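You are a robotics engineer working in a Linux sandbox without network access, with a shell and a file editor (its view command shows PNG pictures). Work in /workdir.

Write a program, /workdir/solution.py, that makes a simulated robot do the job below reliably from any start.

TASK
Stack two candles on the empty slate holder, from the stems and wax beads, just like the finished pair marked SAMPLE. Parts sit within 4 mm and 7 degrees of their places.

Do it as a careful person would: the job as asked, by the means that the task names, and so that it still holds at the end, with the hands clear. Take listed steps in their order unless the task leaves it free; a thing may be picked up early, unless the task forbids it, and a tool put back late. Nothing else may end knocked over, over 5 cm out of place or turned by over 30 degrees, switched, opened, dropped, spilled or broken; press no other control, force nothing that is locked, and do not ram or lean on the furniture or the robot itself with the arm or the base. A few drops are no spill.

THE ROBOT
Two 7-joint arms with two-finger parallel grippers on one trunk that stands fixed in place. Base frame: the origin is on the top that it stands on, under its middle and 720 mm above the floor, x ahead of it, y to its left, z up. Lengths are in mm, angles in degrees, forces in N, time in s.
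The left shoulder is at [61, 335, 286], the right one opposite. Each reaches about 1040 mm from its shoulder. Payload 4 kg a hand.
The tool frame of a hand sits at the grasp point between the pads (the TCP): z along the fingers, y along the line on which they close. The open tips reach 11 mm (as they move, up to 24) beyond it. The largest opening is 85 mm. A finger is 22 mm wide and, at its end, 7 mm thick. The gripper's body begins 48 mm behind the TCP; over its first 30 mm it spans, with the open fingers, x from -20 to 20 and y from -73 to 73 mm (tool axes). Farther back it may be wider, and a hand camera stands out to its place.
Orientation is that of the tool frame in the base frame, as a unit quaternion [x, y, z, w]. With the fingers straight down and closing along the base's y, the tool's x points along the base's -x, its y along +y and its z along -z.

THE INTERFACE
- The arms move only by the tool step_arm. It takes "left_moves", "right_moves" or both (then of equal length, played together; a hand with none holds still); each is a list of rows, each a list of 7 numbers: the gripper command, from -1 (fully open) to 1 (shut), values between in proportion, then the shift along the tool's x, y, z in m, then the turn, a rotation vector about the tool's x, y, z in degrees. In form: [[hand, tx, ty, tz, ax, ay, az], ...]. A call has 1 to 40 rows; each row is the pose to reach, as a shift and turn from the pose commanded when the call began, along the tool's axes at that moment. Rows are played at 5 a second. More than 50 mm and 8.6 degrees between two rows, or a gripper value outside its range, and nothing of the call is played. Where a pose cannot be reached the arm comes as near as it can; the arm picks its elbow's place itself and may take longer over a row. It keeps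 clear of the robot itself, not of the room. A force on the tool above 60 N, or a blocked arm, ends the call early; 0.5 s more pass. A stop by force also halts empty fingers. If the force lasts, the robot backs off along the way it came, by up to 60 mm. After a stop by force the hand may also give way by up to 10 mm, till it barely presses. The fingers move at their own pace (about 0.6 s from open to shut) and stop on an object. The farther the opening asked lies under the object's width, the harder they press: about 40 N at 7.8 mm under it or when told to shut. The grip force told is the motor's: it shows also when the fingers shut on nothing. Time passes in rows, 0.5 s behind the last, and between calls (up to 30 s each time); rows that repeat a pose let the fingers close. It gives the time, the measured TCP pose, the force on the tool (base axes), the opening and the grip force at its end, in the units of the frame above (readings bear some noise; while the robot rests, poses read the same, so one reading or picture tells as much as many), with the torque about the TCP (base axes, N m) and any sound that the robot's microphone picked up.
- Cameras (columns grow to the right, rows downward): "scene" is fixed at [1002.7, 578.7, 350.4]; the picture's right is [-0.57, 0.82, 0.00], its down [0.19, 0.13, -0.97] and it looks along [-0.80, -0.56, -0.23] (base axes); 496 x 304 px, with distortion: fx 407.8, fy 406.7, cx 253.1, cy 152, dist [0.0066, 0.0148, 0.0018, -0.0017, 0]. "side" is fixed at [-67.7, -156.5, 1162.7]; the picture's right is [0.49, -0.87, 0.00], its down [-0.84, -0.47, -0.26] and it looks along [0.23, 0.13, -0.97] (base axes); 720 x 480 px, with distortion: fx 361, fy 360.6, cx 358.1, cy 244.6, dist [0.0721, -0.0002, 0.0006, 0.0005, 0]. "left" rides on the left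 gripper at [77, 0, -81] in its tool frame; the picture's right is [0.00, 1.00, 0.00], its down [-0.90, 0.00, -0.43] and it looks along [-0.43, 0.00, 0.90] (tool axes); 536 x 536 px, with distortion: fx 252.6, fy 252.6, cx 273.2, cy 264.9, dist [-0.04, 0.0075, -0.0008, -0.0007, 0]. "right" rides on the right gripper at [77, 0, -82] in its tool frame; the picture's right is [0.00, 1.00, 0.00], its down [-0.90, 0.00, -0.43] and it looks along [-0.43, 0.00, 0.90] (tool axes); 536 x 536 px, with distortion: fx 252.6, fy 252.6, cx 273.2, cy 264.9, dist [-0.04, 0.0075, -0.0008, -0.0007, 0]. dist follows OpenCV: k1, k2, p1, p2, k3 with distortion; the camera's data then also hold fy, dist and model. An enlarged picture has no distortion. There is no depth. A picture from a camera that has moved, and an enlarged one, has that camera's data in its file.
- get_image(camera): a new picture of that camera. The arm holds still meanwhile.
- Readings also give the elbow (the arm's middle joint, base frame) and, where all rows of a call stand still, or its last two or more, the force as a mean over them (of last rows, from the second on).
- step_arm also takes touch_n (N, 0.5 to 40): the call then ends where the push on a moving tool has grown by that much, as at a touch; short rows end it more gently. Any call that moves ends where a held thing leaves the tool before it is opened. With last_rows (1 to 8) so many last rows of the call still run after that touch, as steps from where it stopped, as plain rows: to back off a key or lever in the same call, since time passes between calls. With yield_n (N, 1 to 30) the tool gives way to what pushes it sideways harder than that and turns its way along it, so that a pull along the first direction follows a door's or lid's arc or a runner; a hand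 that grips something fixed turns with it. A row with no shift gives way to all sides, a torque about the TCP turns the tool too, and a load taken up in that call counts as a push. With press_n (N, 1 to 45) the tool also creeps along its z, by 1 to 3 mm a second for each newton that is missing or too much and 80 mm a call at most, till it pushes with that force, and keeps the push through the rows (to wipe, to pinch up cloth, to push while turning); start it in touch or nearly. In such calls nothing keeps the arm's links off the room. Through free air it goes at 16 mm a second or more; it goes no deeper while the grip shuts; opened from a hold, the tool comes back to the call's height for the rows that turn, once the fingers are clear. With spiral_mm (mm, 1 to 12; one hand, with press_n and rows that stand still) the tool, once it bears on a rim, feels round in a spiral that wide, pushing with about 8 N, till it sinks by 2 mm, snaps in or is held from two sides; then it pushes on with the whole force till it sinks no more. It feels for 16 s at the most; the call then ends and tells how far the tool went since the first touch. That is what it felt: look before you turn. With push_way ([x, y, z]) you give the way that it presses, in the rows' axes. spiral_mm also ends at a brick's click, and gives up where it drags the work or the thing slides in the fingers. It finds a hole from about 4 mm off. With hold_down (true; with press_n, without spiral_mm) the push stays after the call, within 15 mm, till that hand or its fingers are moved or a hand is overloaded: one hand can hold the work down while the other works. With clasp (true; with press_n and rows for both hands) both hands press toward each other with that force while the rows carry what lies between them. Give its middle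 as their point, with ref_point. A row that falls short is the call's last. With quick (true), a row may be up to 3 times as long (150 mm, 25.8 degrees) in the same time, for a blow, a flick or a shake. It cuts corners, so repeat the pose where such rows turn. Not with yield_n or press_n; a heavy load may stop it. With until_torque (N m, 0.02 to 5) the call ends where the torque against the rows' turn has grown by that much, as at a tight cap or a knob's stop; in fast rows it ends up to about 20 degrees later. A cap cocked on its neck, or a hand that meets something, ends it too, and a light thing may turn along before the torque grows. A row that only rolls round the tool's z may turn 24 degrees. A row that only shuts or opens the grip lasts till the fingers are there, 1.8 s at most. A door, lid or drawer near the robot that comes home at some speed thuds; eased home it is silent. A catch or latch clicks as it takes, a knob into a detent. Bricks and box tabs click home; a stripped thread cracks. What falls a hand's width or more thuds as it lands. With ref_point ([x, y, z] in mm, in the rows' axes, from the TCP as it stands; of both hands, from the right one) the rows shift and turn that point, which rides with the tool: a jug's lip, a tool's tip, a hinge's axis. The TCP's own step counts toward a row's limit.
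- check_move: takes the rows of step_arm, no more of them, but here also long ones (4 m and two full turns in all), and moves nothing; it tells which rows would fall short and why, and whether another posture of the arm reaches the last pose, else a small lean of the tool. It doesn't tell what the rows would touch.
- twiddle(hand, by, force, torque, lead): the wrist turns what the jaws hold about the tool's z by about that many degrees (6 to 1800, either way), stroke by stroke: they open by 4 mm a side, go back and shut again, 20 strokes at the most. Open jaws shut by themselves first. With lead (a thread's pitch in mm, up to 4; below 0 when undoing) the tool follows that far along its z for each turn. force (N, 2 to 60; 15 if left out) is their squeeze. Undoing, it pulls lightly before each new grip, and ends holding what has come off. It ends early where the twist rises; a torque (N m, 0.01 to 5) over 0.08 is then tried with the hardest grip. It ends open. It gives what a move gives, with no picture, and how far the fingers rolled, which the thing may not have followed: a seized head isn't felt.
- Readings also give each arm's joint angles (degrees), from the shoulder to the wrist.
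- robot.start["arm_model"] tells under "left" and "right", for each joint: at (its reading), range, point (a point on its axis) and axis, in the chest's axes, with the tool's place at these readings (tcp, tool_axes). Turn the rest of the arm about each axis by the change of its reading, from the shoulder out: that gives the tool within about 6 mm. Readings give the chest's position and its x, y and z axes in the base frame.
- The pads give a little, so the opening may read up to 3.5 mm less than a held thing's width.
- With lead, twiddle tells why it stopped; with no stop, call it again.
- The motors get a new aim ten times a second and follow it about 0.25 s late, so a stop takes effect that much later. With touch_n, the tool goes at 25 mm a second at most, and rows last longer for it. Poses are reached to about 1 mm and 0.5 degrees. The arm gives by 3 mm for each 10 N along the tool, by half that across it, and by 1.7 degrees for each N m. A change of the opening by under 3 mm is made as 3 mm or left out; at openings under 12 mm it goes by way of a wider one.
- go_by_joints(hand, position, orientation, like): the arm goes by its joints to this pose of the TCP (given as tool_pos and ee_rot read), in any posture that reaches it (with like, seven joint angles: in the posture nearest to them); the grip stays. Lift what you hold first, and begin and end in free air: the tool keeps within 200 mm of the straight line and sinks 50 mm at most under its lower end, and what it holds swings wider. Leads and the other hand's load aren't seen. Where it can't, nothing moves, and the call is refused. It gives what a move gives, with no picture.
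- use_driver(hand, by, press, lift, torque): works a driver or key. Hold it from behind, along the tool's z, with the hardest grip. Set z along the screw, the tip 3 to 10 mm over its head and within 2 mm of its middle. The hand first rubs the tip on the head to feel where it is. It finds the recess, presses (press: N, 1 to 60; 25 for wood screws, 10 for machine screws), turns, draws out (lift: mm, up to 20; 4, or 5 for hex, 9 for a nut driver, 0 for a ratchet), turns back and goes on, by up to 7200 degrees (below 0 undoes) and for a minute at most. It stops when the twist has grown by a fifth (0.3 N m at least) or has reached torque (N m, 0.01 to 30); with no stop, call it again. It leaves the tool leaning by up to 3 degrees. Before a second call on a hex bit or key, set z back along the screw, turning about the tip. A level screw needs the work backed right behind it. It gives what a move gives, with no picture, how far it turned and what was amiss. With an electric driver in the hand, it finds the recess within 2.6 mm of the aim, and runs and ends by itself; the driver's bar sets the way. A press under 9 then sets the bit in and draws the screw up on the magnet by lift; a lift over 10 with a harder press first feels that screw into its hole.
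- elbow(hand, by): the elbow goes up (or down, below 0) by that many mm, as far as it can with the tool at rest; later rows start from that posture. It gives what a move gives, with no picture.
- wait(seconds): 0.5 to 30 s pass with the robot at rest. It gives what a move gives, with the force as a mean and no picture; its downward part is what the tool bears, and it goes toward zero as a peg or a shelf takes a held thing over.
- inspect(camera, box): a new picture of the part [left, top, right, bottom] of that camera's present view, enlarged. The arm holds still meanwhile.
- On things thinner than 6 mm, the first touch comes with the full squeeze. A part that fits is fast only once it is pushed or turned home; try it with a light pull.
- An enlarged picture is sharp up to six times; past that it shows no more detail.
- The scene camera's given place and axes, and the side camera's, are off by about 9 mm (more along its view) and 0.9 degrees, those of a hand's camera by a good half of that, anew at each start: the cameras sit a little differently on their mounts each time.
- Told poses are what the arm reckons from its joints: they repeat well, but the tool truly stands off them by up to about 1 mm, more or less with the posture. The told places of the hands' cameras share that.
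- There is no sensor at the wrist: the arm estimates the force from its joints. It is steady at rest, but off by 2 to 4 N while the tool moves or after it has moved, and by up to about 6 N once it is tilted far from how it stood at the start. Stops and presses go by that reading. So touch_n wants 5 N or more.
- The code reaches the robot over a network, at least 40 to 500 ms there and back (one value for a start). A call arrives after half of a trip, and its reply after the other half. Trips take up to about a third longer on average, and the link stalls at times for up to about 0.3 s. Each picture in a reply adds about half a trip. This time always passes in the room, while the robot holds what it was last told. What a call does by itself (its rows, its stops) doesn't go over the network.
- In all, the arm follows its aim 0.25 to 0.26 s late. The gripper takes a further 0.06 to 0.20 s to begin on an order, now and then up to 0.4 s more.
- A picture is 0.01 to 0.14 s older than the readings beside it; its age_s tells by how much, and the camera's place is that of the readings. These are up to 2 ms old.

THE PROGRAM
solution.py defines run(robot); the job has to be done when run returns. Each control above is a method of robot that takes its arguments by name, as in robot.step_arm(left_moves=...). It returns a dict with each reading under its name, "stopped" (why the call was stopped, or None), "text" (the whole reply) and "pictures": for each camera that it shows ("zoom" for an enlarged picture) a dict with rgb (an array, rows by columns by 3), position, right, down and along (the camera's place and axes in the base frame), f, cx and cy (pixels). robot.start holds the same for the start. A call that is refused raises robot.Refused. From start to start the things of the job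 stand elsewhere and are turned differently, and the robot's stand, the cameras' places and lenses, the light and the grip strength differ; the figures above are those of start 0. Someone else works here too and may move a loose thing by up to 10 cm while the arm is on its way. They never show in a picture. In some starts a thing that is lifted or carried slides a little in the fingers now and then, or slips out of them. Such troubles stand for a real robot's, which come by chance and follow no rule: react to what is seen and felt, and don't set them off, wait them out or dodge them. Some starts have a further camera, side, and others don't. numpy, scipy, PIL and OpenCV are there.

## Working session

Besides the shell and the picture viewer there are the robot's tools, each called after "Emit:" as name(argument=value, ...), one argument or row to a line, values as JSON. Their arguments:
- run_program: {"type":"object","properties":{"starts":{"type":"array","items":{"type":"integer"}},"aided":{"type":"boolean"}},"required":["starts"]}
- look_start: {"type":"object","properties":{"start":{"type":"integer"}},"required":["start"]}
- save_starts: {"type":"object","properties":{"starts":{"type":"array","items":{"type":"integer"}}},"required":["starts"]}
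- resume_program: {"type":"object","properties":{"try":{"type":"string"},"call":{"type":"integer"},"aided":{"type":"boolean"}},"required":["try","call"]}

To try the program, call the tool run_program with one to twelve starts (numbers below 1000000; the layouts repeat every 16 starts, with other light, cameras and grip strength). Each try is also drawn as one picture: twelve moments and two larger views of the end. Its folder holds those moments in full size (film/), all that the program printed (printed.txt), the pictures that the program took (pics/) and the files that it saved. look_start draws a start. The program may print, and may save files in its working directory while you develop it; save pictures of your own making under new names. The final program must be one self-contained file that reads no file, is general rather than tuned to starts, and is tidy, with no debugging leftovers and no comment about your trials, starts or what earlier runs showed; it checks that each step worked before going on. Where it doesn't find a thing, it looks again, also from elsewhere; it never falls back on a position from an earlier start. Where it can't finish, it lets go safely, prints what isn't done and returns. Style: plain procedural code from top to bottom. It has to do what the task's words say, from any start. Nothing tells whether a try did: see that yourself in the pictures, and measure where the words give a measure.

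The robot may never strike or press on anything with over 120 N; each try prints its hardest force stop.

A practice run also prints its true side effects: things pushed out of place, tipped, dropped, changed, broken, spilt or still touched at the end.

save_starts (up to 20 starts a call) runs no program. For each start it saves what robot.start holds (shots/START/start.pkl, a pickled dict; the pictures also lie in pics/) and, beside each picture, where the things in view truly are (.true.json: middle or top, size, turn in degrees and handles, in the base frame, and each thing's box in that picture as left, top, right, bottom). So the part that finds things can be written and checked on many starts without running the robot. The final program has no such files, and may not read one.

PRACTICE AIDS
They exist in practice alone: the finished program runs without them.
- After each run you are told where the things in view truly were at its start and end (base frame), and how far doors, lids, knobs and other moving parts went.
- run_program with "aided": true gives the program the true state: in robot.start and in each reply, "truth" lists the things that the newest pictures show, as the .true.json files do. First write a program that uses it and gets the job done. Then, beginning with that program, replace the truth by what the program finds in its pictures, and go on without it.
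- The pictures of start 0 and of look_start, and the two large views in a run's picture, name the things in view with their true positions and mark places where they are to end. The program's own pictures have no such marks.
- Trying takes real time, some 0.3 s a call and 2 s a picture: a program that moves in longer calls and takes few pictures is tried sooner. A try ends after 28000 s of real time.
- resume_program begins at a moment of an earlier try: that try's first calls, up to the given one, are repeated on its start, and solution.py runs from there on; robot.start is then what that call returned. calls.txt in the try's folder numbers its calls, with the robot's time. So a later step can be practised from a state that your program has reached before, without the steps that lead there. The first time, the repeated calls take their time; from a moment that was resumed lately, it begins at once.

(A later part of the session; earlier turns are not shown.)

```bash
cd /workdir && cat src/60_work*
```

```text
# ---------------------------------------------------------------- keeping track of things

def loose_names(job):
    taken = sum(job["holder"]["stacks"], []) + [held["name"] for held in job["held"].values() if held]
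    return [name for name in (*STEMS, *KINDS) if name not in taken]


def at_rest(job, thing, way):
    """The thing, moved along a way to where it rests on the table, a board or the slate, if that is close."""
    points = body_of(thing)
    floors = [BOARD_TOP * over(board, BOARD, points, 2) for board in job["boards"]] + [SLATE_TOP * over(job["holder"], SLATE, points, 2)]
    gap = (points[:, 2] - np.max(floors, 0)).min()
    return dict(thing, centre=thing["centre"] - way * gap / way[2]) if abs(gap) < 4 else thing


def refit_slab(job, view, slab):
    """A board or the holder where a view shows it; None if that is not where it was, nor near there."""
    fits = [fit([view], slab, [6, 6, 0.5, 0, 0, 2], 4)]
    if not (trusted(fits[0]) and fits[0]["outer"] > 0.82 and fits[0]["inner"] > 0.7):
        more = {key: slab[key] for key in ("stacks", "blocks") if key in slab}
        for one in spot_slabs(job, [view], slab["kind"], 2, **more):
            clearer = one["seen"] > 0.5 and one["outer"] > max(fits[0]["outer"] + 0.05, 0.65) and grade(one) > grade(fits[0]) + 0.1
            if clearer and norm(one["centre"] - slab["centre"]) < 125:
                fits.append(dict(one, axes=turn(UP, 180.0 * (one["axes"][:, 0] @ slab["axes"][:, 0] < 0)) @ one["axes"]))
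    found = max(filter(trusted, fits), key=grade, default=None)
    return found and dict(found, centre=found["centre"] * [1, 1, 0])


def well_seen(view, thing):
    """Whether a thing is near enough, far enough below and far enough within a view to tell where it is."""
    way = thing["centre"] - view["eye"]
    return norm(way) < 560 and angle_between(way, -UP) < 60 and angle_between(way, view["axes"][:, 2]) < 40 and bool(shown([view], thing))


def refresh(job, view):
    """Brings the places of all things up to date with a view; tells whether it shows the holder."""
    holder_shown = False
    for slab in job["boards"] + [job["holder"]]:
        found = well_seen(view, slab) and refit_slab(job, view, slab)
        if found:
            if slab["kind"] == "board" and norm(found["centre"] - slab["centre"]) > 6:
                for name, thing in job["things"].items():
                    if over(slab, BOARD, thing["centre"]):
                        job["things"][name] = carried_by(seen_from(thing, slab["centre"], slab["axes"]), found["centre"], found["axes"])
            slab.update(found)
            holder_shown = slab["kind"] == "holder"
    for name in [name for name in loose_names(job) if name in KINDS and name not in job["lost"]]:
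        known = job["things"].get(name)
        found = known and shown([view], known) and best_fit([view], [known], [6, 6, 1.5, 2, 2, 0], 3)
        found = found or spot_bead(job, view, name)
        if found and well_seen(view, found) and (not known or 7 < norm(found["centre"] - known["centre"]) < 125):
            job["things"][name] = at_rest(job, found, found["centre"] - view["eye"])
    return holder_shown


def measure_loose(job, view, thing):
    """A loose part as an enlarged picture shows it, or None."""
    zoom = take_zoom(job, view, body_of(thing, 8))
    if bearing(thing) == "lying":
        return best_fit([view, zoom], [thing], [4, 4, 0.5, 1.5, 1.5, 3], 3)
    if bearing(thing) == "stem":
        return best_fit([view, zoom], [thing], [6, 6, 0.5, 1.5, 1.5, 0], 4, -STEM_LENGTH / 2)
    upright = dict(thing, axes=np.eye(3))
    found = best_fit([zoom], [thing, upright] + leanings(upright, 14, 6), [8, 8, 3, 8, 8, 0], 3)
    return found and at_rest(job, found, found["centre"] - view["eye"])


def measure_held(job, hand, zoom):
    """The part in the hand as an enlarged picture shows it, or None."""
    held, (p, R) = job["held"][hand], tool_pose(job, hand)
    guess = carried_by(held, p, R)
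    if held["kind"] != "stem":
        slid = [dict(guess, centre=guess["centre"] + R @ shift) for shift in ([0, 0, 7], [7, 0, 0], [-7, 0, 0])]
        return best_fit([zoom], [guess] + slid + leanings(guess, 14, 6), [4, 4, 2.5, 4, 4, 0], 3)
    pinch, zoom = p + R[:, 2] * 15, dict(zoom, free=np.ones_like(zoom["free"]))
    swung = [turned_about(guess, pinch, turn(R[:, 1], degrees)) for degrees in (0.0, -4.0, 4.0, -9.0, 9.0, -15.0, 15.0)]
    guesses = [dict(one, centre=one["centre"] + one["axes"][:, 2] * slide + R[:, 1] * aside)
               for slide in (0, -4, 4, -8, -13) for aside in (0, -1.2, 1.2) for one in swung]
    fits = [fit([zoom], one, [1.5, 1.5, 2, 2, 2, 0], 3, (pinch - guess["centre"]) @ guess["axes"][:, 2]) for one in guesses]
    return max((one for one in fits if one["inner"] > 0.78 and min(one["outer"], one["colour"]) > 0.35),
               key=lambda one: grade(one) - norm(one["centre"] - guess["centre"]) / 40, default=None)


def measure_stem(job, views, k):
    """The stem on a socket, leaning as the views show it, or None."""
    stem, pivot = candle_parts(job["holder"], k)[0], -STEM_LENGTH / 2
    guesses = [stem] + leanings(stem, 2.2, 6, pivot) + leanings(stem, 4.5, 10, pivot)
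    return best_fit(views, guesses, [1, 1, 0.3, 3, 3, 0], 3, pivot)


def other_things(job):
    return [*job["things"].values(), *candle_parts(job["holder"], 0), *candle_parts(job["holder"], 1)]


def suspects(job, view, name):
    """Wherever the view shows a patch of a part's colour and size: the part as if it lay there."""
    view = behind(view, [body_of(thing, 3) for thing in other_things(job) if thing["kind"] == "stem"])
    if name in STEMS:
        laid, headings = from_above(view, likeness(view, "pale cream"), 10), np.arange(0, 180, 4.0)
        scores = np.array([match_footprint(laid, 62, 0, STEM_RADIUS, heading) for heading in headings])
        guesses = [new_thing(name, "stem", place, 10, frame_of(turn(UP, headings[scores[:, row, column].argmax()])[:, 0]), hidden=0)
                   for place, (row, column) in peaks(scores.max(0), 3, 0.3, 110)]
    else:
        score = match_footprint(from_above(view, likeness(view, name), 15), 0, 0, SIZES[KINDS[name]][0], border=14)
        guesses = [new_thing(name, KINDS[name], place, 15) for place, _ in peaks(score, 3, 0.2, 25)]
    return [guess for guess in guesses if not by_sample(job, view, guess["centre"])
            and gap_to_blocks(np.append(guess["centre"], 0)[None], job["fixtures"] + FRAME_BLOCKS) > 0]


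def pose_of(first, views, guess):
    """How a part lies that was suspected in a first view, as further views show it; or None."""
    heights = np.arange(5, 62, 5.0)
    if guess["kind"] == "stem":
        feet, tops = ([cast(first, project(first, end_of(guess, side)), z) for z in heights] for side in (-1, 1))
        guesses = [dict(guess, centre=(foot + top) / 2, axes=frame_of(unit(top - foot))) for foot in feet for top in tops]
    else:
        guesses = [dict(guess, centre=cast(first, project(first, guess["centre"]), z)) for z in heights]
    guess = max(guesses, key=lambda one: sum(colour_share(view, one)[0] for view in views))
    if guess["kind"] == "stem":
        guesses = [dict(guess, axes=guess["axes"] * [1, side, side]) for side in (1, -1)]
        guesses = [dict(one, centre=one["centre"] + one["axes"][:, 2] * shift) for one in guesses for shift in (-8, -4, 0, 4, 8, 12, 16)]
        return max(filter(trusted, [fit(views, one, [6, 6, 4, 4, 4, 4], 5) for one in guesses]), key=grade, default=None)
    guess = dict(guess, centre=fit(views, guess, [10, 10, 6, 0, 0, 0], 8)["centre"])
    slants = [(25, 6), (55, 10), (88, 12)] + [(121, 10), (155, 5), (180, 1)] * (guess["kind"] == "cone")
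    found = best_fit(views, sum([leanings(guess, degrees, count) for degrees, count in slants], [guess]), [5, 5, 5, 15, 15, 15], 5)
    return found and min(ways_up(found), key=tilt_of)


def examine(job, first, guess):
    """Looks closely from three sides at a suspected part; gives a list with the part as it lies, if it is that."""
    views, place = [], guess["centre"]
    for distance, heading in [(260, 0), (260, 120), (260, 240), (370, 60), (370, 180), (370, 300)]:
        for view in look_at(job, place, distance, heading, 28) if len(views) < 3 else []:
            if all(angle_between(view["eye"] - place, earlier["eye"] - place) > 15 for earlier in views):
                zoom = take_zoom(job, view, body_of(guess, 22))
                nearer = [thing for thing in other_things(job) if norm(thing["centre"] - view["eye"]) < norm(place - view["eye"])]
                views.append(behind(dict(zoom, slack=1.0), [body_of(thing) for thing in nearer]))
    found = len(views) > 1 and pose_of(first, views, guess)
    return [dict(at_rest(job, found, UP), examined=True)] if found else []


def find_again(job, name):
    """Looks for a part round its last place and then all over the table; tells whether it was found."""
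    failures = job["searches"].get(name, 0)
    aims = [(job["lost"][name] * [1, 1, 0], 370, heading, 14) for heading in (0, 120, 240)] if name in job["lost"] else []
    views, tried = [], []
    for aim in aims + sweep_aims(120 * failures) if failures < 2 else []:
        for view in look_at(job, *aim):
            views.append(view)
            refresh(job, view)
            taken = [thing["centre"] for thing in other_things(job) if thing["kind"] == "stem"]
            found = [dict(stem, name=name) for stem in (spot_stems(views) if name in STEMS else [])
                     if all(norm((stem["centre"] - place)[:2]) > 30 for place in taken)]
            guesses = [guess for guess in suspects(job, view, name) if all(norm(guess["centre"] - place) > 25 for place in tried)]
            if guesses and not found:
                tried.append(guesses[0]["centre"])
                found = examine(job, view, guesses[0])
                trace("! examined", guesses[0], *found)
            if found:
                job["things"][name] = found[0]
                job["lost"].pop(name, None)
            if name in job["things"]:
                return True
    job["searches"][name] = failures + 1
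    return False


# ---------------------------------------------------------------- taking and seating parts

def pick_up(job, plan):
    """Measures a part from above, takes it and lifts it; tells whether the hand holds it."""
    hand, thing, name = plan["hand"], plan["thing"], plan["thing"]["name"]
    job["tries"][name] -= 1
    set_opening(job, hand, plan["opening"])
    if not arrive(job, hand, plan):
        return False
    view = take_view(job, hand)
    refresh(job, view)
    if norm(job["things"][name]["centre"] - thing["centre"]) > 12:
        trace(name, "has moved")
        return False
    found = measure_loose(job, view, dict(thing, centre=job["things"][name]["centre"]))
    trace(name, hand, plan["lean"], "room %.2f" % plan["room"], "measured", found)
    coloured, free = colour_share(view, thing)
    found = found or (thing.get("examined") and coloured > 0.4 * free and thing)
    if not found:
        job["lost"][name] = job["things"].pop(name)["centre"]
        return False
    job["things"][name], planned = dict(found, examined=False), plan
    plan = plan_grasp(job, hand, job["things"][name], plan["lean"], plan)
    if plan is None or plan["room"] < planned["room"] - 0.45:
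        return False
    glide(job, hand, [(plan["end"] + UP * 55, 8)], plan["R"])
    glide(job, hand, [(plan["end"] + UP * 10, 9), (plan["end"], 2.5)], plan["R"], touch_n=TOUCH)
    p, R = tool_pose(job, hand)
    trace("   down", p - plan["end"], job["now"]["stopped"])
    if norm(p - plan["end"]) < 3.5 and close_on(job, hand, thing["kind"], plan["opening"]):
        held = seen_from(job["things"].pop(name), p, R)
        job["held"][hand], job["last grasp"] = dict(held, centre=held["centre"] * [1, 0, 1], hidden=0), plan
    glide(job, hand, [(p + UP * 30, 5), (p + UP * 75, 12)])
    trace("   held", opening_of(job, hand), "force", job["now"][hand + "_grip_force"], "asked", (1 - job["grip"][hand]) * 42.5)
    return not lost_hold(job, hand)


def let_go(job, hand):
    held, job["held"][hand] = job["held"][hand], None
    set_opening(job, hand, 2 * SIZES[held["kind"]][0] + (20 if held["kind"] == "stem" else 12))


def pushed_up(job, hand):
    """How far the lightly held stem has been pushed up between the fingers, which is entered in its hold."""
    view, (p, R) = take_view(job, hand), tool_pose(job, hand)
    stem = carried_by(job["held"][hand], p, R)
    guesses = [dict(stem, centre=stem["centre"] + UP * rise, hidden=100) for rise in range(-3, 28, 2)]
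    zoom = take_zoom(job, view, np.vstack([body_of(stem, 6), body_of(guesses[-1], 6)]))
    fits = [fit([dict(zoom, free=np.ones_like(zoom["free"]))], guess, [0.7, 0.7, 2, 0, 0, 0], 1.5) for guess in guesses]
    found = max((one for one in fits if one["inner"] > 0.7), key=grade, default=stem)
    trace("   pushed", found["centre"] - stem["centre"], found)
    job["held"][hand] = seen_from(dict(found, hidden=0), p, R)
    return (found["centre"] - stem["centre"])[2]


def lower_onto(job, hand, entry, seat, drop):
    """Lowers the held part, upright, through the entry down to its seat; gives how far its foot stays above that."""
    held, (_, R) = job["held"][hand], tool_pose(job, hand)
    R = Rotation.align_vectors([UP], [R @ held["axes"][:, 2]])[0].as_matrix() @ R
    foot, goal = R @ end_of(held, -1), end_of(seat, -1)
    if held["kind"] == "stem":
        ways = [(entry - UP * 6, 1.5), (goal - UP * 3, 2)]
    else:
        centred = np.append(goal[:2], entry[2] - 30)
        ways = [(entry - UP * 21, 2.2), (centred, 3), (goal + UP * min(drop + 6, centred[2] - goal[2]), 12), (goal + UP * drop, 2)]
    if glide(job, hand, [(entry + UP * 8 - foot, 9)], R) and not lost_hold(job, hand):
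        glide(job, hand, [(place - foot, step) for place, step in ways], R, touch_n=TOUCH)
    above = (tool_pose(job, hand)[0] + foot - goal)[2]
    if drop + 4 < above < entry[2] - goal[2] - (8 if held["kind"] == "stem" else 24) and not lost_hold(job, hand):
        glide(job, hand, [(goal + UP * drop - foot, 3)], R, touch_n=TOUCH + 3)
        above = (tool_pose(job, hand)[0] + foot - goal)[2]
    return above + (pushed_up(job, hand) if held["kind"] == "stem" and not lost_hold(job, hand) else 0)


def past_held(job, view):
    """A fresh view without what the part in that hand covers."""
    held = job["held"][view["hand"]]
    return behind(view, [body_of(carried_by(held, *tool_pose(job, view["hand"])), 1.3)] if held else [])


def entry_region(job, k):
    """Points round the place where the next part enters at a socket: its mouth, or the tip of its stem."""
    return sockets_of(job["holder"])[k] + ring(STEM_PLAY + 6, CANDLE_TOP - SOCKET_TOP if job["holder"]["stacks"][k] else 0)[:, :3]


def measure_entry(job, views, k, holder_shown):
    """A list with the place where the next part enters at a socket; empty if the views do not show it."""
    if not job["holder"]["stacks"][k]:
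        return [sockets_of(job["holder"])[k]] if holder_shown else []
    stem = measure_stem(job, views, k)
    trace("   stem", stem)
    return [end_of(stem, 1)] if stem else []


def look_for_entry(job, hand, k):
    """The same as seen from farther off, where the hand hides less of the holder."""
    for heading in job["random"].permutation([0, 120, 240]):
        for view in look_at(job, job["holder"]["centre"] + UP * 40, 380, heading, 20, [hand]):
            if refresh(job, past_held(job, view)):
                zoom = take_zoom(job, view, entry_region(job, k))
                entries = measure_entry(job, [past_held(job, view), past_held(job, zoom)], k, True)
                if entries:
                    return entries
    return []


def seat_part(job, hand, k):
    """Puts the held stem into a socket or the held bead over its stem, and lets go; tells whether it did."""
    names, plan, seen_before, misses = job["holder"]["stacks"][k], None, [], 0
    for attempt in range(len(PROBES)):
        held = job["held"][hand]
        plan = held and (plan or plan_seating(job, hand, held, k))
        there = plan and arrive(job, hand, plan)
        if lost_hold(job, hand) or not plan:
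            return False
        if not there:
            plan = None
            continue
        view, (p, R), socket = take_view(job, hand), tool_pose(job, hand), sockets_of(job["holder"])[k]
        holder_shown = refresh(job, past_held(job, view))
        if norm(sockets_of(job["holder"])[k] - socket) > 5:
            trace("   holder has moved", holder_shown, job["holder"])
            plan, seen_before = None, []
            continue
        zoom = take_zoom(job, view, np.vstack([body_of(carried_by(held, p, R), 6), entry_region(job, k)]))
        found = measure_held(job, hand, zoom)
        trace("   in hand", found, "socket", sockets_of(job["holder"])[k], holder_shown, "drop", plan["drop"])
        part = found or carried_by(held, p, R)
        job["held"][hand] = seen_from(part, p, R)
        entries = measure_entry(job, [past_held(job, view), past_held(job, zoom)], k, holder_shown) or seen_before
        if not entries:
            seen_before = look_for_entry(job, hand, k)
        if not entries or tilt_of(part) > 12 or (not found and attempt < 2):
            plan = None
            continue
        seat = seated(job["holder"], k, names + [held["name"]])
        above = lower_onto(job, hand, entries[0] + [*PROBES[misses], 0], seat, plan["drop"])
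        trace("   lowered", above, job["now"]["stopped"])
        home = not lost_hold(job, hand) and above < max(plan["drop"] + 5, CANDLE_TOP - end_of(seat, -1)[2] - 35 if names else 9)
        if home:
            let_go(job, hand)
        clear = plan["start"] + UP * (0 if names or not home else 30)
        glide(job, hand, [(np.append(tool_pose(job, hand)[0][:2], clear[2]), 11), (clear, 14)])
        if job["held"][hand] is None:
            return check_seat(job, hand, k, seat)
        misses += 1
    return False


def check_seat(job, hand, k, seat):
    """Looks whether a part sits where it was let go, and enters it on its socket if so, else as fallen."""
    name, stack = seat["name"], job["holder"]["stacks"][k]
    job["lost"].pop(name, None)
    stack.append(name)
    for heading in (None, 0, 120, 240):
        for view in [take_view(job, hand)] if heading is None else look_at(job, seat["centre"], 280, heading, 40, [hand]):
            refresh(job, view)
            if name in STEMS:
                found = measure_stem(job, [view], k)
            else:
                found = fit([view], candle_parts(job["holder"], k)[-1], [5, 5, 2, 2, 2, 0], 5)
                found = found if found["outer"] > 0.45 and found["colour"] > 0.3 and norm(found["centre"] - seat["centre"]) < 12 else None
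            trace("   check", found)
            if found:
                return True
    job["lost"][stack.pop()] = seat["centre"] * [1, 1, 0]
    return False


def free_spots(job):
    """Places on the bare table with room all round, the roomiest near the holder first."""
    cells = np.concatenate([GRID, np.zeros(GRID.shape[:2] + (2,))], 2)[:, :, None]
    free = job["bare"] & ON_TABLE & (gap_to_blocks(cells, FRAME_BLOCKS + obstacles(job) + ground(job)[1:]) > 0)
    room = cv2.distanceTransform(free.astype(np.uint8), cv2.DIST_L2, 3) * CELL
    worth = (room > 42) * (np.minimum(room, 70) + 100 - norm(GRID - job["holder"]["centre"][:2]) / 12)
    return [place for place, _ in peaks(worth, 10, 0, 90)]


def plan_setting_down(job, hand, held, posture=None):
    """The best way to put a held bead on the bare table, as nearly upright as the hand can get it there; or None."""
    down, plans = -held["axes"][:, 2], []
    for lean in (52, 28):
        righted = dict(held, axes=turn(np.cross(down, UP), max(angle_between(down, UP) - lean, 0)) @ held["axes"])
        height = ((held["centre"] - body_of(held)) @ righted["axes"][:, 2]).max()
        for rank, spot in enumerate(free_spots(job)):
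            plan = plan_placing(job, hand, righted, np.append(spot, height), 70, 0, posture=posture)
            plans += [dict(plan, worth=plan["worth"] - rank / 10)] if plan else []
            if plan and plan["room"] > 0.8:
                break
        if plans:
            return max(plans, key=lambda plan: plan["worth"])
    return None


def set_down(job, hand):
    """Puts a held bead down gently in the open; a stem, or a bead that finds no room, goes back to where it was."""
    plans = [job["held"][hand]["name"] in KINDS and plan_setting_down(job, hand, job["held"][hand]), job["last grasp"]]
    plan = next((plan for plan in plans if plan and job["held"][hand] and arrive(job, hand, plan)), None)
    if not lost_hold(job, hand):
        held, (p, R) = job["held"][hand], tool_pose(job, hand)
        end = plan["end"] if plan else p - UP * body_of(carried_by(held, p, R))[:, 2].min()
        glide(job, hand, [(end + UP * 30, 10), (end, 2.5)], touch_n=TOUCH)
        job["lost"][held["name"]] = carried_by(held, *tool_pose(job, hand))["centre"]
        trace("! set down", held["name"], job["lost"][held["name"]], tool_pose(job, hand)[0] - end)
        let_go(job, hand)
        glide(job, hand, [(p, 10)])


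def plan_clearing(job, name):
    """A grasp from which a bead that cannot be seated directly can be set down in the open, or None."""
    thing = job["things"][name]
    grasps = [plan_grasp(job, hand, one, lean) for lean in CLEARING_LEANS[bearing(thing)] for hand in HANDS for one in ways_up(thing)]
    for grasp in sorted(filter(None, grasps), key=lambda grasp: max(abs(grasp["lean"]) - 50, 0) / 40 - grasp["worth"]):
        placing = plan_setting_down(job, grasp["hand"], grasp["held"], grasp["posture"])
        if placing and route_cost(job, grasp, placing) < np.inf:
            return grasp
    return None


# ---------------------------------------------------------------- the job

def next_parts(job):
    """What may be seated next, as (name, socket): the stems first, then each candle's beads from the bottom up."""
    stacks = job["holder"]["stacks"]
    stems = [(name, k) for name in STEMS for k in (0, 1) if not stacks[k] and name in loose_names(job)]
    return stems + [(order[len(stack) - 1], k) for k, (stack, order) in enumerate(zip(stacks, job["orders"])) if 0 < len(stack) <= len(order)]


def add_part(job):
    """One try at seating the next part, or else at making room for it; tells whether there is any use in going on."""
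    wanted = [(name, k) for name, k in next_parts(job) if job["tries"][name] and (name in job["things"] or find_again(job, name))]
    for name, k in wanted:
        grasp = plan_transfer(job, name, k)
        if grasp:
            if pick_up(job, grasp):
                seat_part(job, grasp["hand"], k)
            return True
    places = np.array([job["things"][name]["centre"] for name, _ in wanted]).reshape(-1, 3)
    distances = {name: norm(places - bead["centre"]).min(initial=999) for name, bead in job["things"].items() if name in KINDS}
    for name in sorted(distances, key=distances.get):
        grasp = distances[name] < 100 and job["tries"][name] > 2 and plan_clearing(job, name)
        if grasp:
            pick_up(job, grasp)
            return True
    return False


def new_job(robot):
    start = robot.start
    job = dict(robot=robot, now=start, random=np.random.default_rng(0), things={}, lost={}, searches={}, boards=[], sample=[],
               holder=None, orders=[], fixtures=[[0, 0, 0, 2000, 2000, 0, 0, CANDLE_TOP + 3]],
               tries=dict.fromkeys((*STEMS, *KINDS), TRIES_PER_PART), arms={}, mounts={}, mount_error={}, gain={}, grip={}, held={}, trail={})
    for hand in HANDS:
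        picture, (p, R) = start["pictures"][hand], tool_pose(job, hand)
        job["mounts"][hand] = (picture["position"] - p) @ R, R.T @ np.column_stack([picture[key] for key in ("right", "down", "along")])
        job["arms"][hand], job["mount_error"][hand], job["gain"][hand] = read_arm(start, hand), np.zeros(6), np.ones(3)
        job["grip"][hand], job["held"][hand], job["trail"][hand] = -1.0, None, []
    return job


def run(robot):
    job = new_job(robot)
    if survey(job):
        print("The sample shows, from the bottom up:", job["orders"])
        for _ in range(45):
            try:
                if not next_parts(job) or not add_part(job):
                    break
            except robot.Refused as refusal:
                print("A move was refused:", refusal)
            for hand in HANDS:
                if job["held"][hand]:
                    set_down(job, hand)
        left = loose_names(job)
        print("Not done, these parts are not seated: " + ", ".join(left) if left else "Both candles are stacked.")
    else:
        print("Not done: the sample could not be read or the empty holder was not found.")
    for hand in HANDS:
        park(job, hand)
```

```bash
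cd /workdir && cat src/00_head.py src/20_move.py src/25_go.py
```

```text
"""Stacks two candles from stems and wax beads on the empty slate holder, as the sample shows them.

The hand cameras survey the table, read the sample and measure every part before it is taken and again
before it is seated. Lengths are in mm, angles in degrees. A thing is a dict with its name, kind, centre
and axes; its last axis runs along its bore or its length.
"""
import cv2
import numpy as np
from scipy.optimize import least_squares
from scipy.spatial.transform import Rotation

UP = np.array([0.0, 0.0, 1.0])
HANDS = ("left", "right")

# The robot and the room. A block is [x, y, heading, half length, half width, rounding, bottom, top].
FRAME_BLOCKS = [[60, -330, 0, 0, 0, 47, 0, 240], [60, 330, 0, 0, 0, 47, 0, 240],
                [20, -330, 0, 18, 28, 6, 0, 85], [20, 330, 0, 18, 28, 6, 0, 85],
                [60, -332, 0, 0, 0, 62, 225, 335], [60, 332, 0, 0, 0, 62, 225, 335],
                [0, 0, 0, 0, 0, 52, 0, 48], [0, 0, 0, 0, 0, 47, 48, 90],
                [20, 0, 0, 50, 25, 3, 85, 109], [-60, 0, 0, 20, 0, 37, 85, 121]]
FRAME_RODS = [([-6, 0, 110], [-235, 0, 980], 23), ([-230, 0, 900], [-230, 0, 1100], 130)]
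WALL_NORMAL, WALL, TABLE_FRONT = np.array([-0.7071, 0.7071, 0.0]), 430.0, -350.0
LINK_FLOOR, CEILING, CLUTTER_TOP = 70.0, 920.0, 80.0
JOINT_RESERVE = np.array([8, 8, 8, 3, 8, 6, 8])
JOINT_WEIGHT = np.array([1.0, 1.2, 0.9, 1.0, 0.6, 0.6, 0.25])
PARKED = {"left": [-45, 5, 0, 100, 0, 75], "right": [-50, 5, 0, 100, 0, 75]}
PATH_GAPS = [30.0, 24.0, 18.0]
TOUCH, SOUND_GRIP, SLACK_GRIP = 7.0, 1.9, 0.5
# Wax cracks in a hard grip, so the fingers close through these openings, counted from a part's width.
BEAD_CLOSING, STEM_CLOSING = [-4.0] * 3, [16, 12, 8, 2.45] + [-0.75] * 5
# After a miss, a part is tried again a little to one side.
PROBES = [(0, 0), (0, 0), (2.5, 0), (-1.2, 2.2), (-1.2, -2.2), (-2.5, 0), (1.2, 2.2), (1.2, -2.2)]
TRIES_PER_PART = 7
# Leans of the hand from a part's axis in order of preference: to seat it, and to move a bead into the open.
LEANS = dict(bead=[32, 25, 42, 52], stem=[20, 10, 28, 55], lying=[55, 70, 49, -55, -70, 85, -85, 30])
CLEARING_LEANS = dict(bead=[0, 15, -15, 32, -30, 52], lying=[30, 50, 70, 88, -50, -70, -88, 115, 140, -115, -140])

# The parts: radius and height, and outlines as (radius, height above the middle).
KINDS = dict(blue="disc", white="disc", yellow="saucer", purple="saucer", green="drum", orange="drum",
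             pink="ball", teal="ball", red="cone", brown="cone")
SIZES = dict(disc=(25, 16), saucer=(22.5, 20), drum=(16.5, 22), ball=(18, 28), cone=(19, 26), stem=(5, 146))
PROFILES = dict(disc=[(17, -8), (24.1, -6.5), (25, -4.5), (25, 4.5), (24.1, 6.5), (17, 8)],
                saucer=[(13, -10), (22.5, -4.7), (22.5, 4.7), (13, 10)],
                drum=[(15, -11), (16.5, -9.5), (16.5, 9.5), (15, 11)],
                ball=[(np.sqrt(18 ** 2 - z ** 2), z) for z in np.linspace(-14, 14, 9)],
                cone=[(17, -13), (19, -11), (19, -5), (8.5, 13)],
                stem=[(4.1, -73), (5, -72), (5, 56), (2.55, 65)])
STEMS = ("first stem", "second stem")
STEM_RADIUS, STEM_LENGTH = SIZES["stem"]
WICK = [(1.0, 65), (1.0, 73)]
BORE, STACK_ROOM, STEM_PLAY = 5.65, 120, 13.0
SLATE, SLATE_TOP = (100, 42.5), 14.0
SOCKET_X, SOCKET_RADIUS, SOCKET_FLOOR, SOCKET_TOP = 58.0, 15.0, 16.0, 34.0
BOARD, BOARD_TOP, BLOCK_TOP = (117.5, 77.5), 6.0, 30.0
CANDLE_TOP = SOCKET_FLOOR + STEM_LENGTH

# Colours as ranges of hue, saturation and value, once the table's colour has been set right.
TABLE_COLOUR = np.array([0.54, 0.615, 0.525])
PALETTE = dict(blue=[(217, 234), (0.42, 1), (0.15, 2)], white=[(15, 70), (0, 0.16), (0.55, 2)],
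               yellow=[(45, 64), (0.47, 1), (0.4, 2)], purple=[(280, 300), (0.36, 1), (0.15, 2)],
               green=[(98, 118), (0.41, 1), (0.15, 2)], orange=[(21, 32), (0.58, 1), (0.55, 2)],
               pink=[(342, 360), (0.22, 0.5), (0.4, 2)], teal=[(165, 182), (0.45, 1), (0.12, 2)],
               red=[(-3, 10), (0.6, 1), (0.22, 2)], brown=[(19, 30), (0.55, 0.75), (0.12, 0.47)],
               board=[(21, 31), (0.4, 0.55), (0.33, 0.68)], slate=[(0, 360), (0, 0.06), (0.24, 0.46)],
               cream=[(40, 55), (0.24, 0.46), (0.44, 2)], table=[(85, 150), (0.1, 0.33), (0.15, 2)])
# A lying stem faces the light, and a held one is in the shade of the hand.
PALETTE.update({"pale cream": [(41, 62), (0.12, 0.46), (0.44, 2)], "shaded cream": [(37, 55), (0.24, 0.53), (0.2, 2)]})
# On a stem the flanks of a bead lie in the shade of the beads above it.
PALETTE.update({name + " flank": PALETTE[name] for name in KINDS})
PALETTE.update({"orange flank": [(18, 32), (0.68, 1), (0.3, 2)], "brown flank": [(22, 31), (0.5, 0.62), (0.15, 0.47)],
                "pink flank": [(325, 360), (0.25, 0.5), (0.28, 2)], "purple flank": [(280, 305), (0.38, 1), (0.15, 2)]})
# The least shares of a thing that a fit must have in view, on outer edges, on inner edges and in its colour.
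LEAST_SHARES = dict(bead=(0.55, 0.6, 0.45, 0.25), stem=(0.3, 0.5, 0.05, 0.3),
                    holder=(0.4, 0.45, 0.4, 0.3), board=(0.4, 0.5, 0.5, 0.4))

# A level grid over the table, and views that sweep it: hand, aim, distance, heading and slant.
CELL = 2.5
GRID = np.stack(np.meshgrid(np.arange(-520, 760, CELL), np.arange(-720, 560, CELL)), -1)
ON_TABLE = (GRID @ WALL_NORMAL[:2] > TABLE_FRONT) & (GRID @ WALL_NORMAL[:2] < WALL)
SWEEP = [("left", [340, 150, 0], 390, 20, 14), ("left", [340, 150, 0], 390, -120, 14),
         ("left", [130, -80, 0], 390, -30, 14), ("left", [130, -80, 0], 390, -170, 14),
         ("left", [-60, 175, 70], 380, 175, 42), ("right", [130, -80, 0], 390, 20, 14),
         ("right", [130, -80, 0], 390, 160, 14), ("right", [-60, 175, 70], 430, 135, 42),
         ("right", [-130, -250, 0], 390, 100, 14), ("right", [-150, -400, 0], 390, 120, 14),
         ("right", [-150, -400, 0], 390, -120, 14)]




# ---------------------------------------------------------------- moving the arms

def call(job, name, **arguments):
    reply = getattr(job["robot"], name)(**arguments)
    if "left_tool_pos" in reply:
        job["now"] = reply
    return reply


def other(hand):
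    return "left" if hand == "right" else "right"


def joints(job, hand):
    return np.array(job["now"][hand + "_joint angles"], float)


def tool_pose(job, hand):
    return np.array(job["now"][hand + "_tool_pos"], float), Rotation.from_quat(job["now"][hand + "_ee_rot"]).as_matrix()


def opening_of(job, hand):
    return float(job["now"][hand + "_opening"])


def arm_rods(job, hand, q):
    """An arm as thick rods, for the other arm to keep away from."""
    p, R, points, _ = (a[0] for a in forward(job["arms"][hand], q))
    return [(points[1], points[3], 62), (points[3], points[5], 56), (points[5], p - 140 * R[:, 2], 45),
            (p - 150 * R[:, 2] + 20 * R[:, 0], p - 45 * R[:, 2], 85)]


def gaps(arm, q, balls, blocks, rods):
    """For each posture the least gap to the robot itself, and the least gap to the things."""
    p, R, points, _ = forward(arm, q)
    tool, links = placed(balls, p, R), link_balls(p, points)
    both = np.concatenate([tool, links], 1)
    own = [gap_to_frame(both[:, np.r_[:len(balls), len(balls) + 3:len(balls) + 15]]),
           gap_to_rod(tool, points[:, 1], points[:, 3], 48),
           (WALL - both[..., :3] @ WALL_NORMAL - both[..., 3]).min(1),
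           (links[..., 2] - links[..., 3]).min(1) - LINK_FLOOR, CEILING - (both[..., 2] + both[..., 3]).max(1)]
    own += [gap_to_rod(both, *rod) - 15 for rod in rods]
    return np.minimum.reduce(own), gap_to_blocks(both, blocks)


def clear_share(room, a, b, margin):
    """How much of each straight joint move from a row of a to a row of b is clear; less margin will do near the room's ends."""
    a, b = np.broadcast_arrays(np.atleast_2d(a), np.atleast_2d(b))
    own_end, things_end = room["end gaps"]
    counts = (norm((b - a) * JOINT_WEIGHT) / 2.5).astype(int) + 1
    done, alive = np.zeros(len(a), int), np.arange(len(a))
    while len(alive):
        k = np.minimum((done[alive, None] + np.arange(1, 9)) / counts[alive, None], 1)
        q = (a[alive, None] + (b - a)[alive, None] * k[..., None]).reshape(-1, 7)
        own, things = gaps(room["arm"], q, room["balls"], room["blocks"], room["rods"])
        away = norm((q[:, None] - room["ends"]) * JOINT_WEIGHT)
        good = own > np.minimum((own_end - 2 + 0.4 * np.maximum(away - 6, 0)).min(1), margin)
        good &= things > np.minimum((things_end - 2 + 0.6 * np.maximum(away - 3, 0)).min(1), margin)
        good &= forward(room["arm"], q)[0][:, 2] > room["lowest"]
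        run = np.cumprod(good.reshape(-1, 8), 1).sum(1)
        done[alive] += run
        alive = alive[(run == 8) & (done[alive] < counts[alive])]
    return np.minimum(done / counts, 1)


def connect(room, random):
    """Grows a tree of clear moves from each end of the room till they meet; gives the path and its margin, or None."""
    arm, (start, goal) = room["arm"], room["ends"]
    if clear_share(room, start, goal, PATH_GAPS[0])[0] == 1:
        return room["ends"], PATH_GAPS[0]
    trees = [([start], [-1]), ([goal], [-1])]
    for attempt, margin in enumerate(np.repeat(PATH_GAPS, 8)):
        aims = start + (goal - start) * random.random((24, 1)) + random.normal(size=(24, 7)) * (10 + 3 * attempt)
        aims, tips = np.vstack([np.clip(aims, arm["low"], arm["high"]), *room["trail"]]), []
        for nodes, parents in trees[::1 if attempt % 2 else -1]:
            known = np.array(nodes)
            nearest = norm((aims[:, None] - known) * JOINT_WEIGHT).argmin(1)
            share = clear_share(room, known[nearest], aims, margin)
            aims = known[nearest] + (aims - known[nearest]) * share[:, None]
            tips.append(len(nodes) + np.arange(len(aims)))
            nodes += list(aims)
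            parents += list(nearest)
        if (share == 1).any():
            halves = [[], []]
            for half, (nodes, parents), tip in zip(halves, trees, tips[::1 if attempt % 2 else -1]):
                at = tip[(share == 1).argmax()]
                while at >= 0:
                    half.append(nodes[at])
                    at = parents[at]
            rest, path = halves[0][::-1] + halves[1][1:], [start]
            while len(rest) > 1:
                reach = np.flatnonzero(clear_share(room, rest[0], rest[1:], margin) == 1)
                rest = rest[(reach[-1] if len(reach) else 0) + 1:]
                path.append(rest[0])
            return np.array(path), margin
    return None


def carrying_cost(arm, paths):
    """The length of each path, counted for more where the tool is high up or near the table's edge."""
    moves = np.diff(paths, axis=1)
    q = paths[:, :-1, None] + moves[:, :, None] * (np.arange(6)[:, None] + 0.5) / 6
    p = forward(arm, q.reshape(-1, 7))[0].reshape(q.shape[:3] + (3,))
    risk = 1 + np.maximum(p[..., 2] - 200, 0) / 60 + np.clip((TABLE_FRONT + 130 - p @ WALL_NORMAL) / 25, 0, 10)
    return (norm(moves * JOINT_WEIGHT) * risk.mean(2) + 20).sum(1)


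def kept_low(room, random, path, margin):
    """The path, bent so that it runs low and over the table where there is room for that."""
    arm = room["arm"]
    best, least = path, carrying_cost(arm, path[None])[0]
    if len(path) == 2:
        path = np.array([path[0], path.mean(0), path[1]])
    for spread in np.geomspace(20, 4, 16):
        if least < 1.3 * norm((path[-1] - path[0]) * JOINT_WEIGHT) + 20 * len(path):
            break
        tries = np.tile(path, (100, 1, 1))
        tries[:, 1:-1] += random.normal(size=(100, len(path) - 2, 7)) * spread * random.random((100, len(path) - 2, 1))
        tries[:, 1:-1] = np.clip(tries[:, 1:-1], arm["low"], arm["high"])
        costs = carrying_cost(arm, tries)
        picks = np.argsort(costs)[[0, 1, 2, 4, 6, 9, 13, 18]]
        clear = clear_share(room, tries[picks, :-1].reshape(-1, 7), tries[picks, 1:].reshape(-1, 7), margin).reshape(8, -1).min(1) == 1
        if clear.any():
            path, cost = tries[picks[clear][0]], costs[picks[clear][0]]
            best, least = (path, cost) if cost < least else (best, least)
    return best


def find_path(job, hand, start, goal, balls, resting, carrying):
    """Postures from start to goal with clear straight joint moves between them, past the other arm at rest; or None."""
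    arm, ends = job["arms"][hand], np.array([start, goal])
    room = dict(arm=arm, ends=ends, balls=balls, blocks=obstacles(job), rods=arm_rods(job, other(hand), resting),
                lowest=min(forward(arm, ends)[0][:, 2].min() - 10, 110), trail=job["trail"][hand][-12:])
    room["end gaps"] = gaps(arm, ends, balls, room["blocks"], room["rods"])
    found = connect(room, job["random"])
    return found and (kept_low(room, job["random"], *found) if carrying else found[0])


def grip_value(opening):
    return float(np.clip(1 - opening / 42.5, -1, 1))


def set_opening(job, hand, *openings):
    job["grip"][hand] = grip_value(openings[-1])
    call(job, "step_arm", **{hand + "_moves": [[grip_value(opening), 0, 0, 0, 0, 0, 0] for opening in openings]})


def close_on(job, hand, kind, opening):
    """Closes the fingers from an opening onto a part; tells whether they hold it, and else opens them again."""
    width = 2 * SIZES[kind][0]
    for closing in [STEM_CLOSING] * 5 if kind == "stem" else [BEAD_CLOSING]:
        set_opening(job, hand, *np.minimum(np.add(closing, width), opening))
        if job["now"][hand + "_grip_force"] > SOUND_GRIP and abs(opening_of(job, hand) - width + 0.5) < 3:
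            return True
        trace("   weak", opening_of(job, hand), job["now"][hand + "_grip_force"])
        set_opening(job, hand, opening)
    return False


def gripping(job, hand):
    """Whether something keeps the fingers from the opening asked."""
    asked = (1 - job["grip"][hand]) * 42.5
    return job["now"][hand + "_grip_force"] > SLACK_GRIP or opening_of(job, hand) > asked + 1.4


def glide(job, hand, way, R=None, **options):
    """Straight moves through (place, mm a row), turning on the first; tells whether they ran to their end."""
    start, axes = tool_pose(job, hand)
    spin = np.zeros(3) if R is None else Rotation.from_matrix(axes.T @ R).as_rotvec(degrees=True)
    rows, at = [], start
    for place, step in way:
        count = int(min(max(norm(place - at) / step, 0 if rows else norm(spin) / 4) + 1, 40 - len(rows) - len(way)))
        shares = np.linspace(0, 1, max(count, 1) + 1)[1:]
        rows += [[job["grip"][hand], *((at + (place - at) * k - start) @ axes / 1000), *(spin * (1 if rows else k))] for k in shares]
        at = place
    return call(job, "step_arm", **{hand + "_moves": rows}, **options)["stopped"] is None


def arrive(job, hand, plan):
    """Brings the tool to the free pose at which a plan starts; tells whether it got there."""
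    def close_by(distance, degrees):
        p, R = tool_pose(job, hand)
        return norm(p - plan["start"]) < distance and np.degrees(Rotation.from_matrix(R.T @ plan["R"]).magnitude()) < degrees

    if not close_by(15, 12) and not (park(job, other(hand)) and travel(job, hand, plan["posture"])):
        return False
    return close_by(3, 2) or (glide(job, hand, [(plan["start"], 10)], plan["R"]) and close_by(4, 3))


def carried_balls(job, hand):
    """The hand with whatever it holds."""
    balls = hand_balls(opening_of(job, hand))
    held = job["held"][hand]
    return balls if held is None else np.vstack([balls, thing_balls(held)])


def travel(job, hand, goal):
    """Takes the arm to a posture along a clear path; tells whether it got there."""
    arm, holding = job["arms"][hand], job["held"][hand] is not None
    for attempt in range(4):
        path = find_path(job, hand, joints(job, hand), goal, carried_balls(job, hand), joints(job, other(hand)), holding)
        if path is None:
            continue
        on_course = True
        for corner in path[1:]:
            start = joints(job, hand)
            job["trail"][hand].append(start)
            for q in legs(arm, start, corner, 1 + attempt):
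                p, R = (a[0] for a in forward(arm, q)[:2])
                try:
                    reply = call(job, "go_by_joints", hand=hand, position=p.tolist(), like=q.tolist(),
                                 orientation=Rotation.from_matrix(R).as_quat().tolist())
                except job["robot"].Refused as refusal:
                    trace("refused", refusal, q.round())
                    on_course = False
                    break
                if holding and lost_hold(job, hand):
                    return False
                off = norm(forward(arm, joints(job, hand))[2][0] - forward(arm, q)[2][0]).max()
                if reply["stopped"] or off > 35 or abs(joints(job, hand) - q).max() > 45:
                    trace("off course", reply["stopped"], q.round(), joints(job, hand))
                    on_course = False
                    break
            if not on_course:
                break
        if on_course:
            return True
    return False


def legs(arm, start, end, fineness):
    """Postures along a straight joint move, spaced so that the tool stays near the chord of each leg."""
    for count in range(1, 9):
        q = start + (end - start) * np.linspace(0, 1, 2 * count + 1)[:, None]
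        p = forward(arm, q)[0]
        bulge = p[1::2] - (p[:-1:2] + p[2::2]) / 2
        if norm(bulge).max() < 35 and abs(end - start)[:6].max() / count < 70 and abs(end - start)[6] / count < 130:
            break
    return start + (end - start) * np.linspace(0, 1, count * fineness + 1)[1:, None]


def parked(job, hand):
    return np.append(PARKED[hand], np.clip(joints(job, hand)[6], -160, 160))


def park(job, hand):
    return abs(joints(job, hand) - parked(job, hand)).max() < 15 or travel(job, hand, parked(job, hand))


def lost_hold(job, hand):
    """Whether the hand is empty; a part that has slipped out of it is entered as fallen."""
    if job["held"][hand] and not gripping(job, hand):
        trace("! lost", job["held"][hand]["name"], tool_pose(job, hand)[0], job["now"]["stopped"])
        job["lost"][job["held"][hand]["name"]] = tool_pose(job, hand)[0] * [1, 1, 0]
        job["held"][hand] = None
    return job["held"][hand] is None
```

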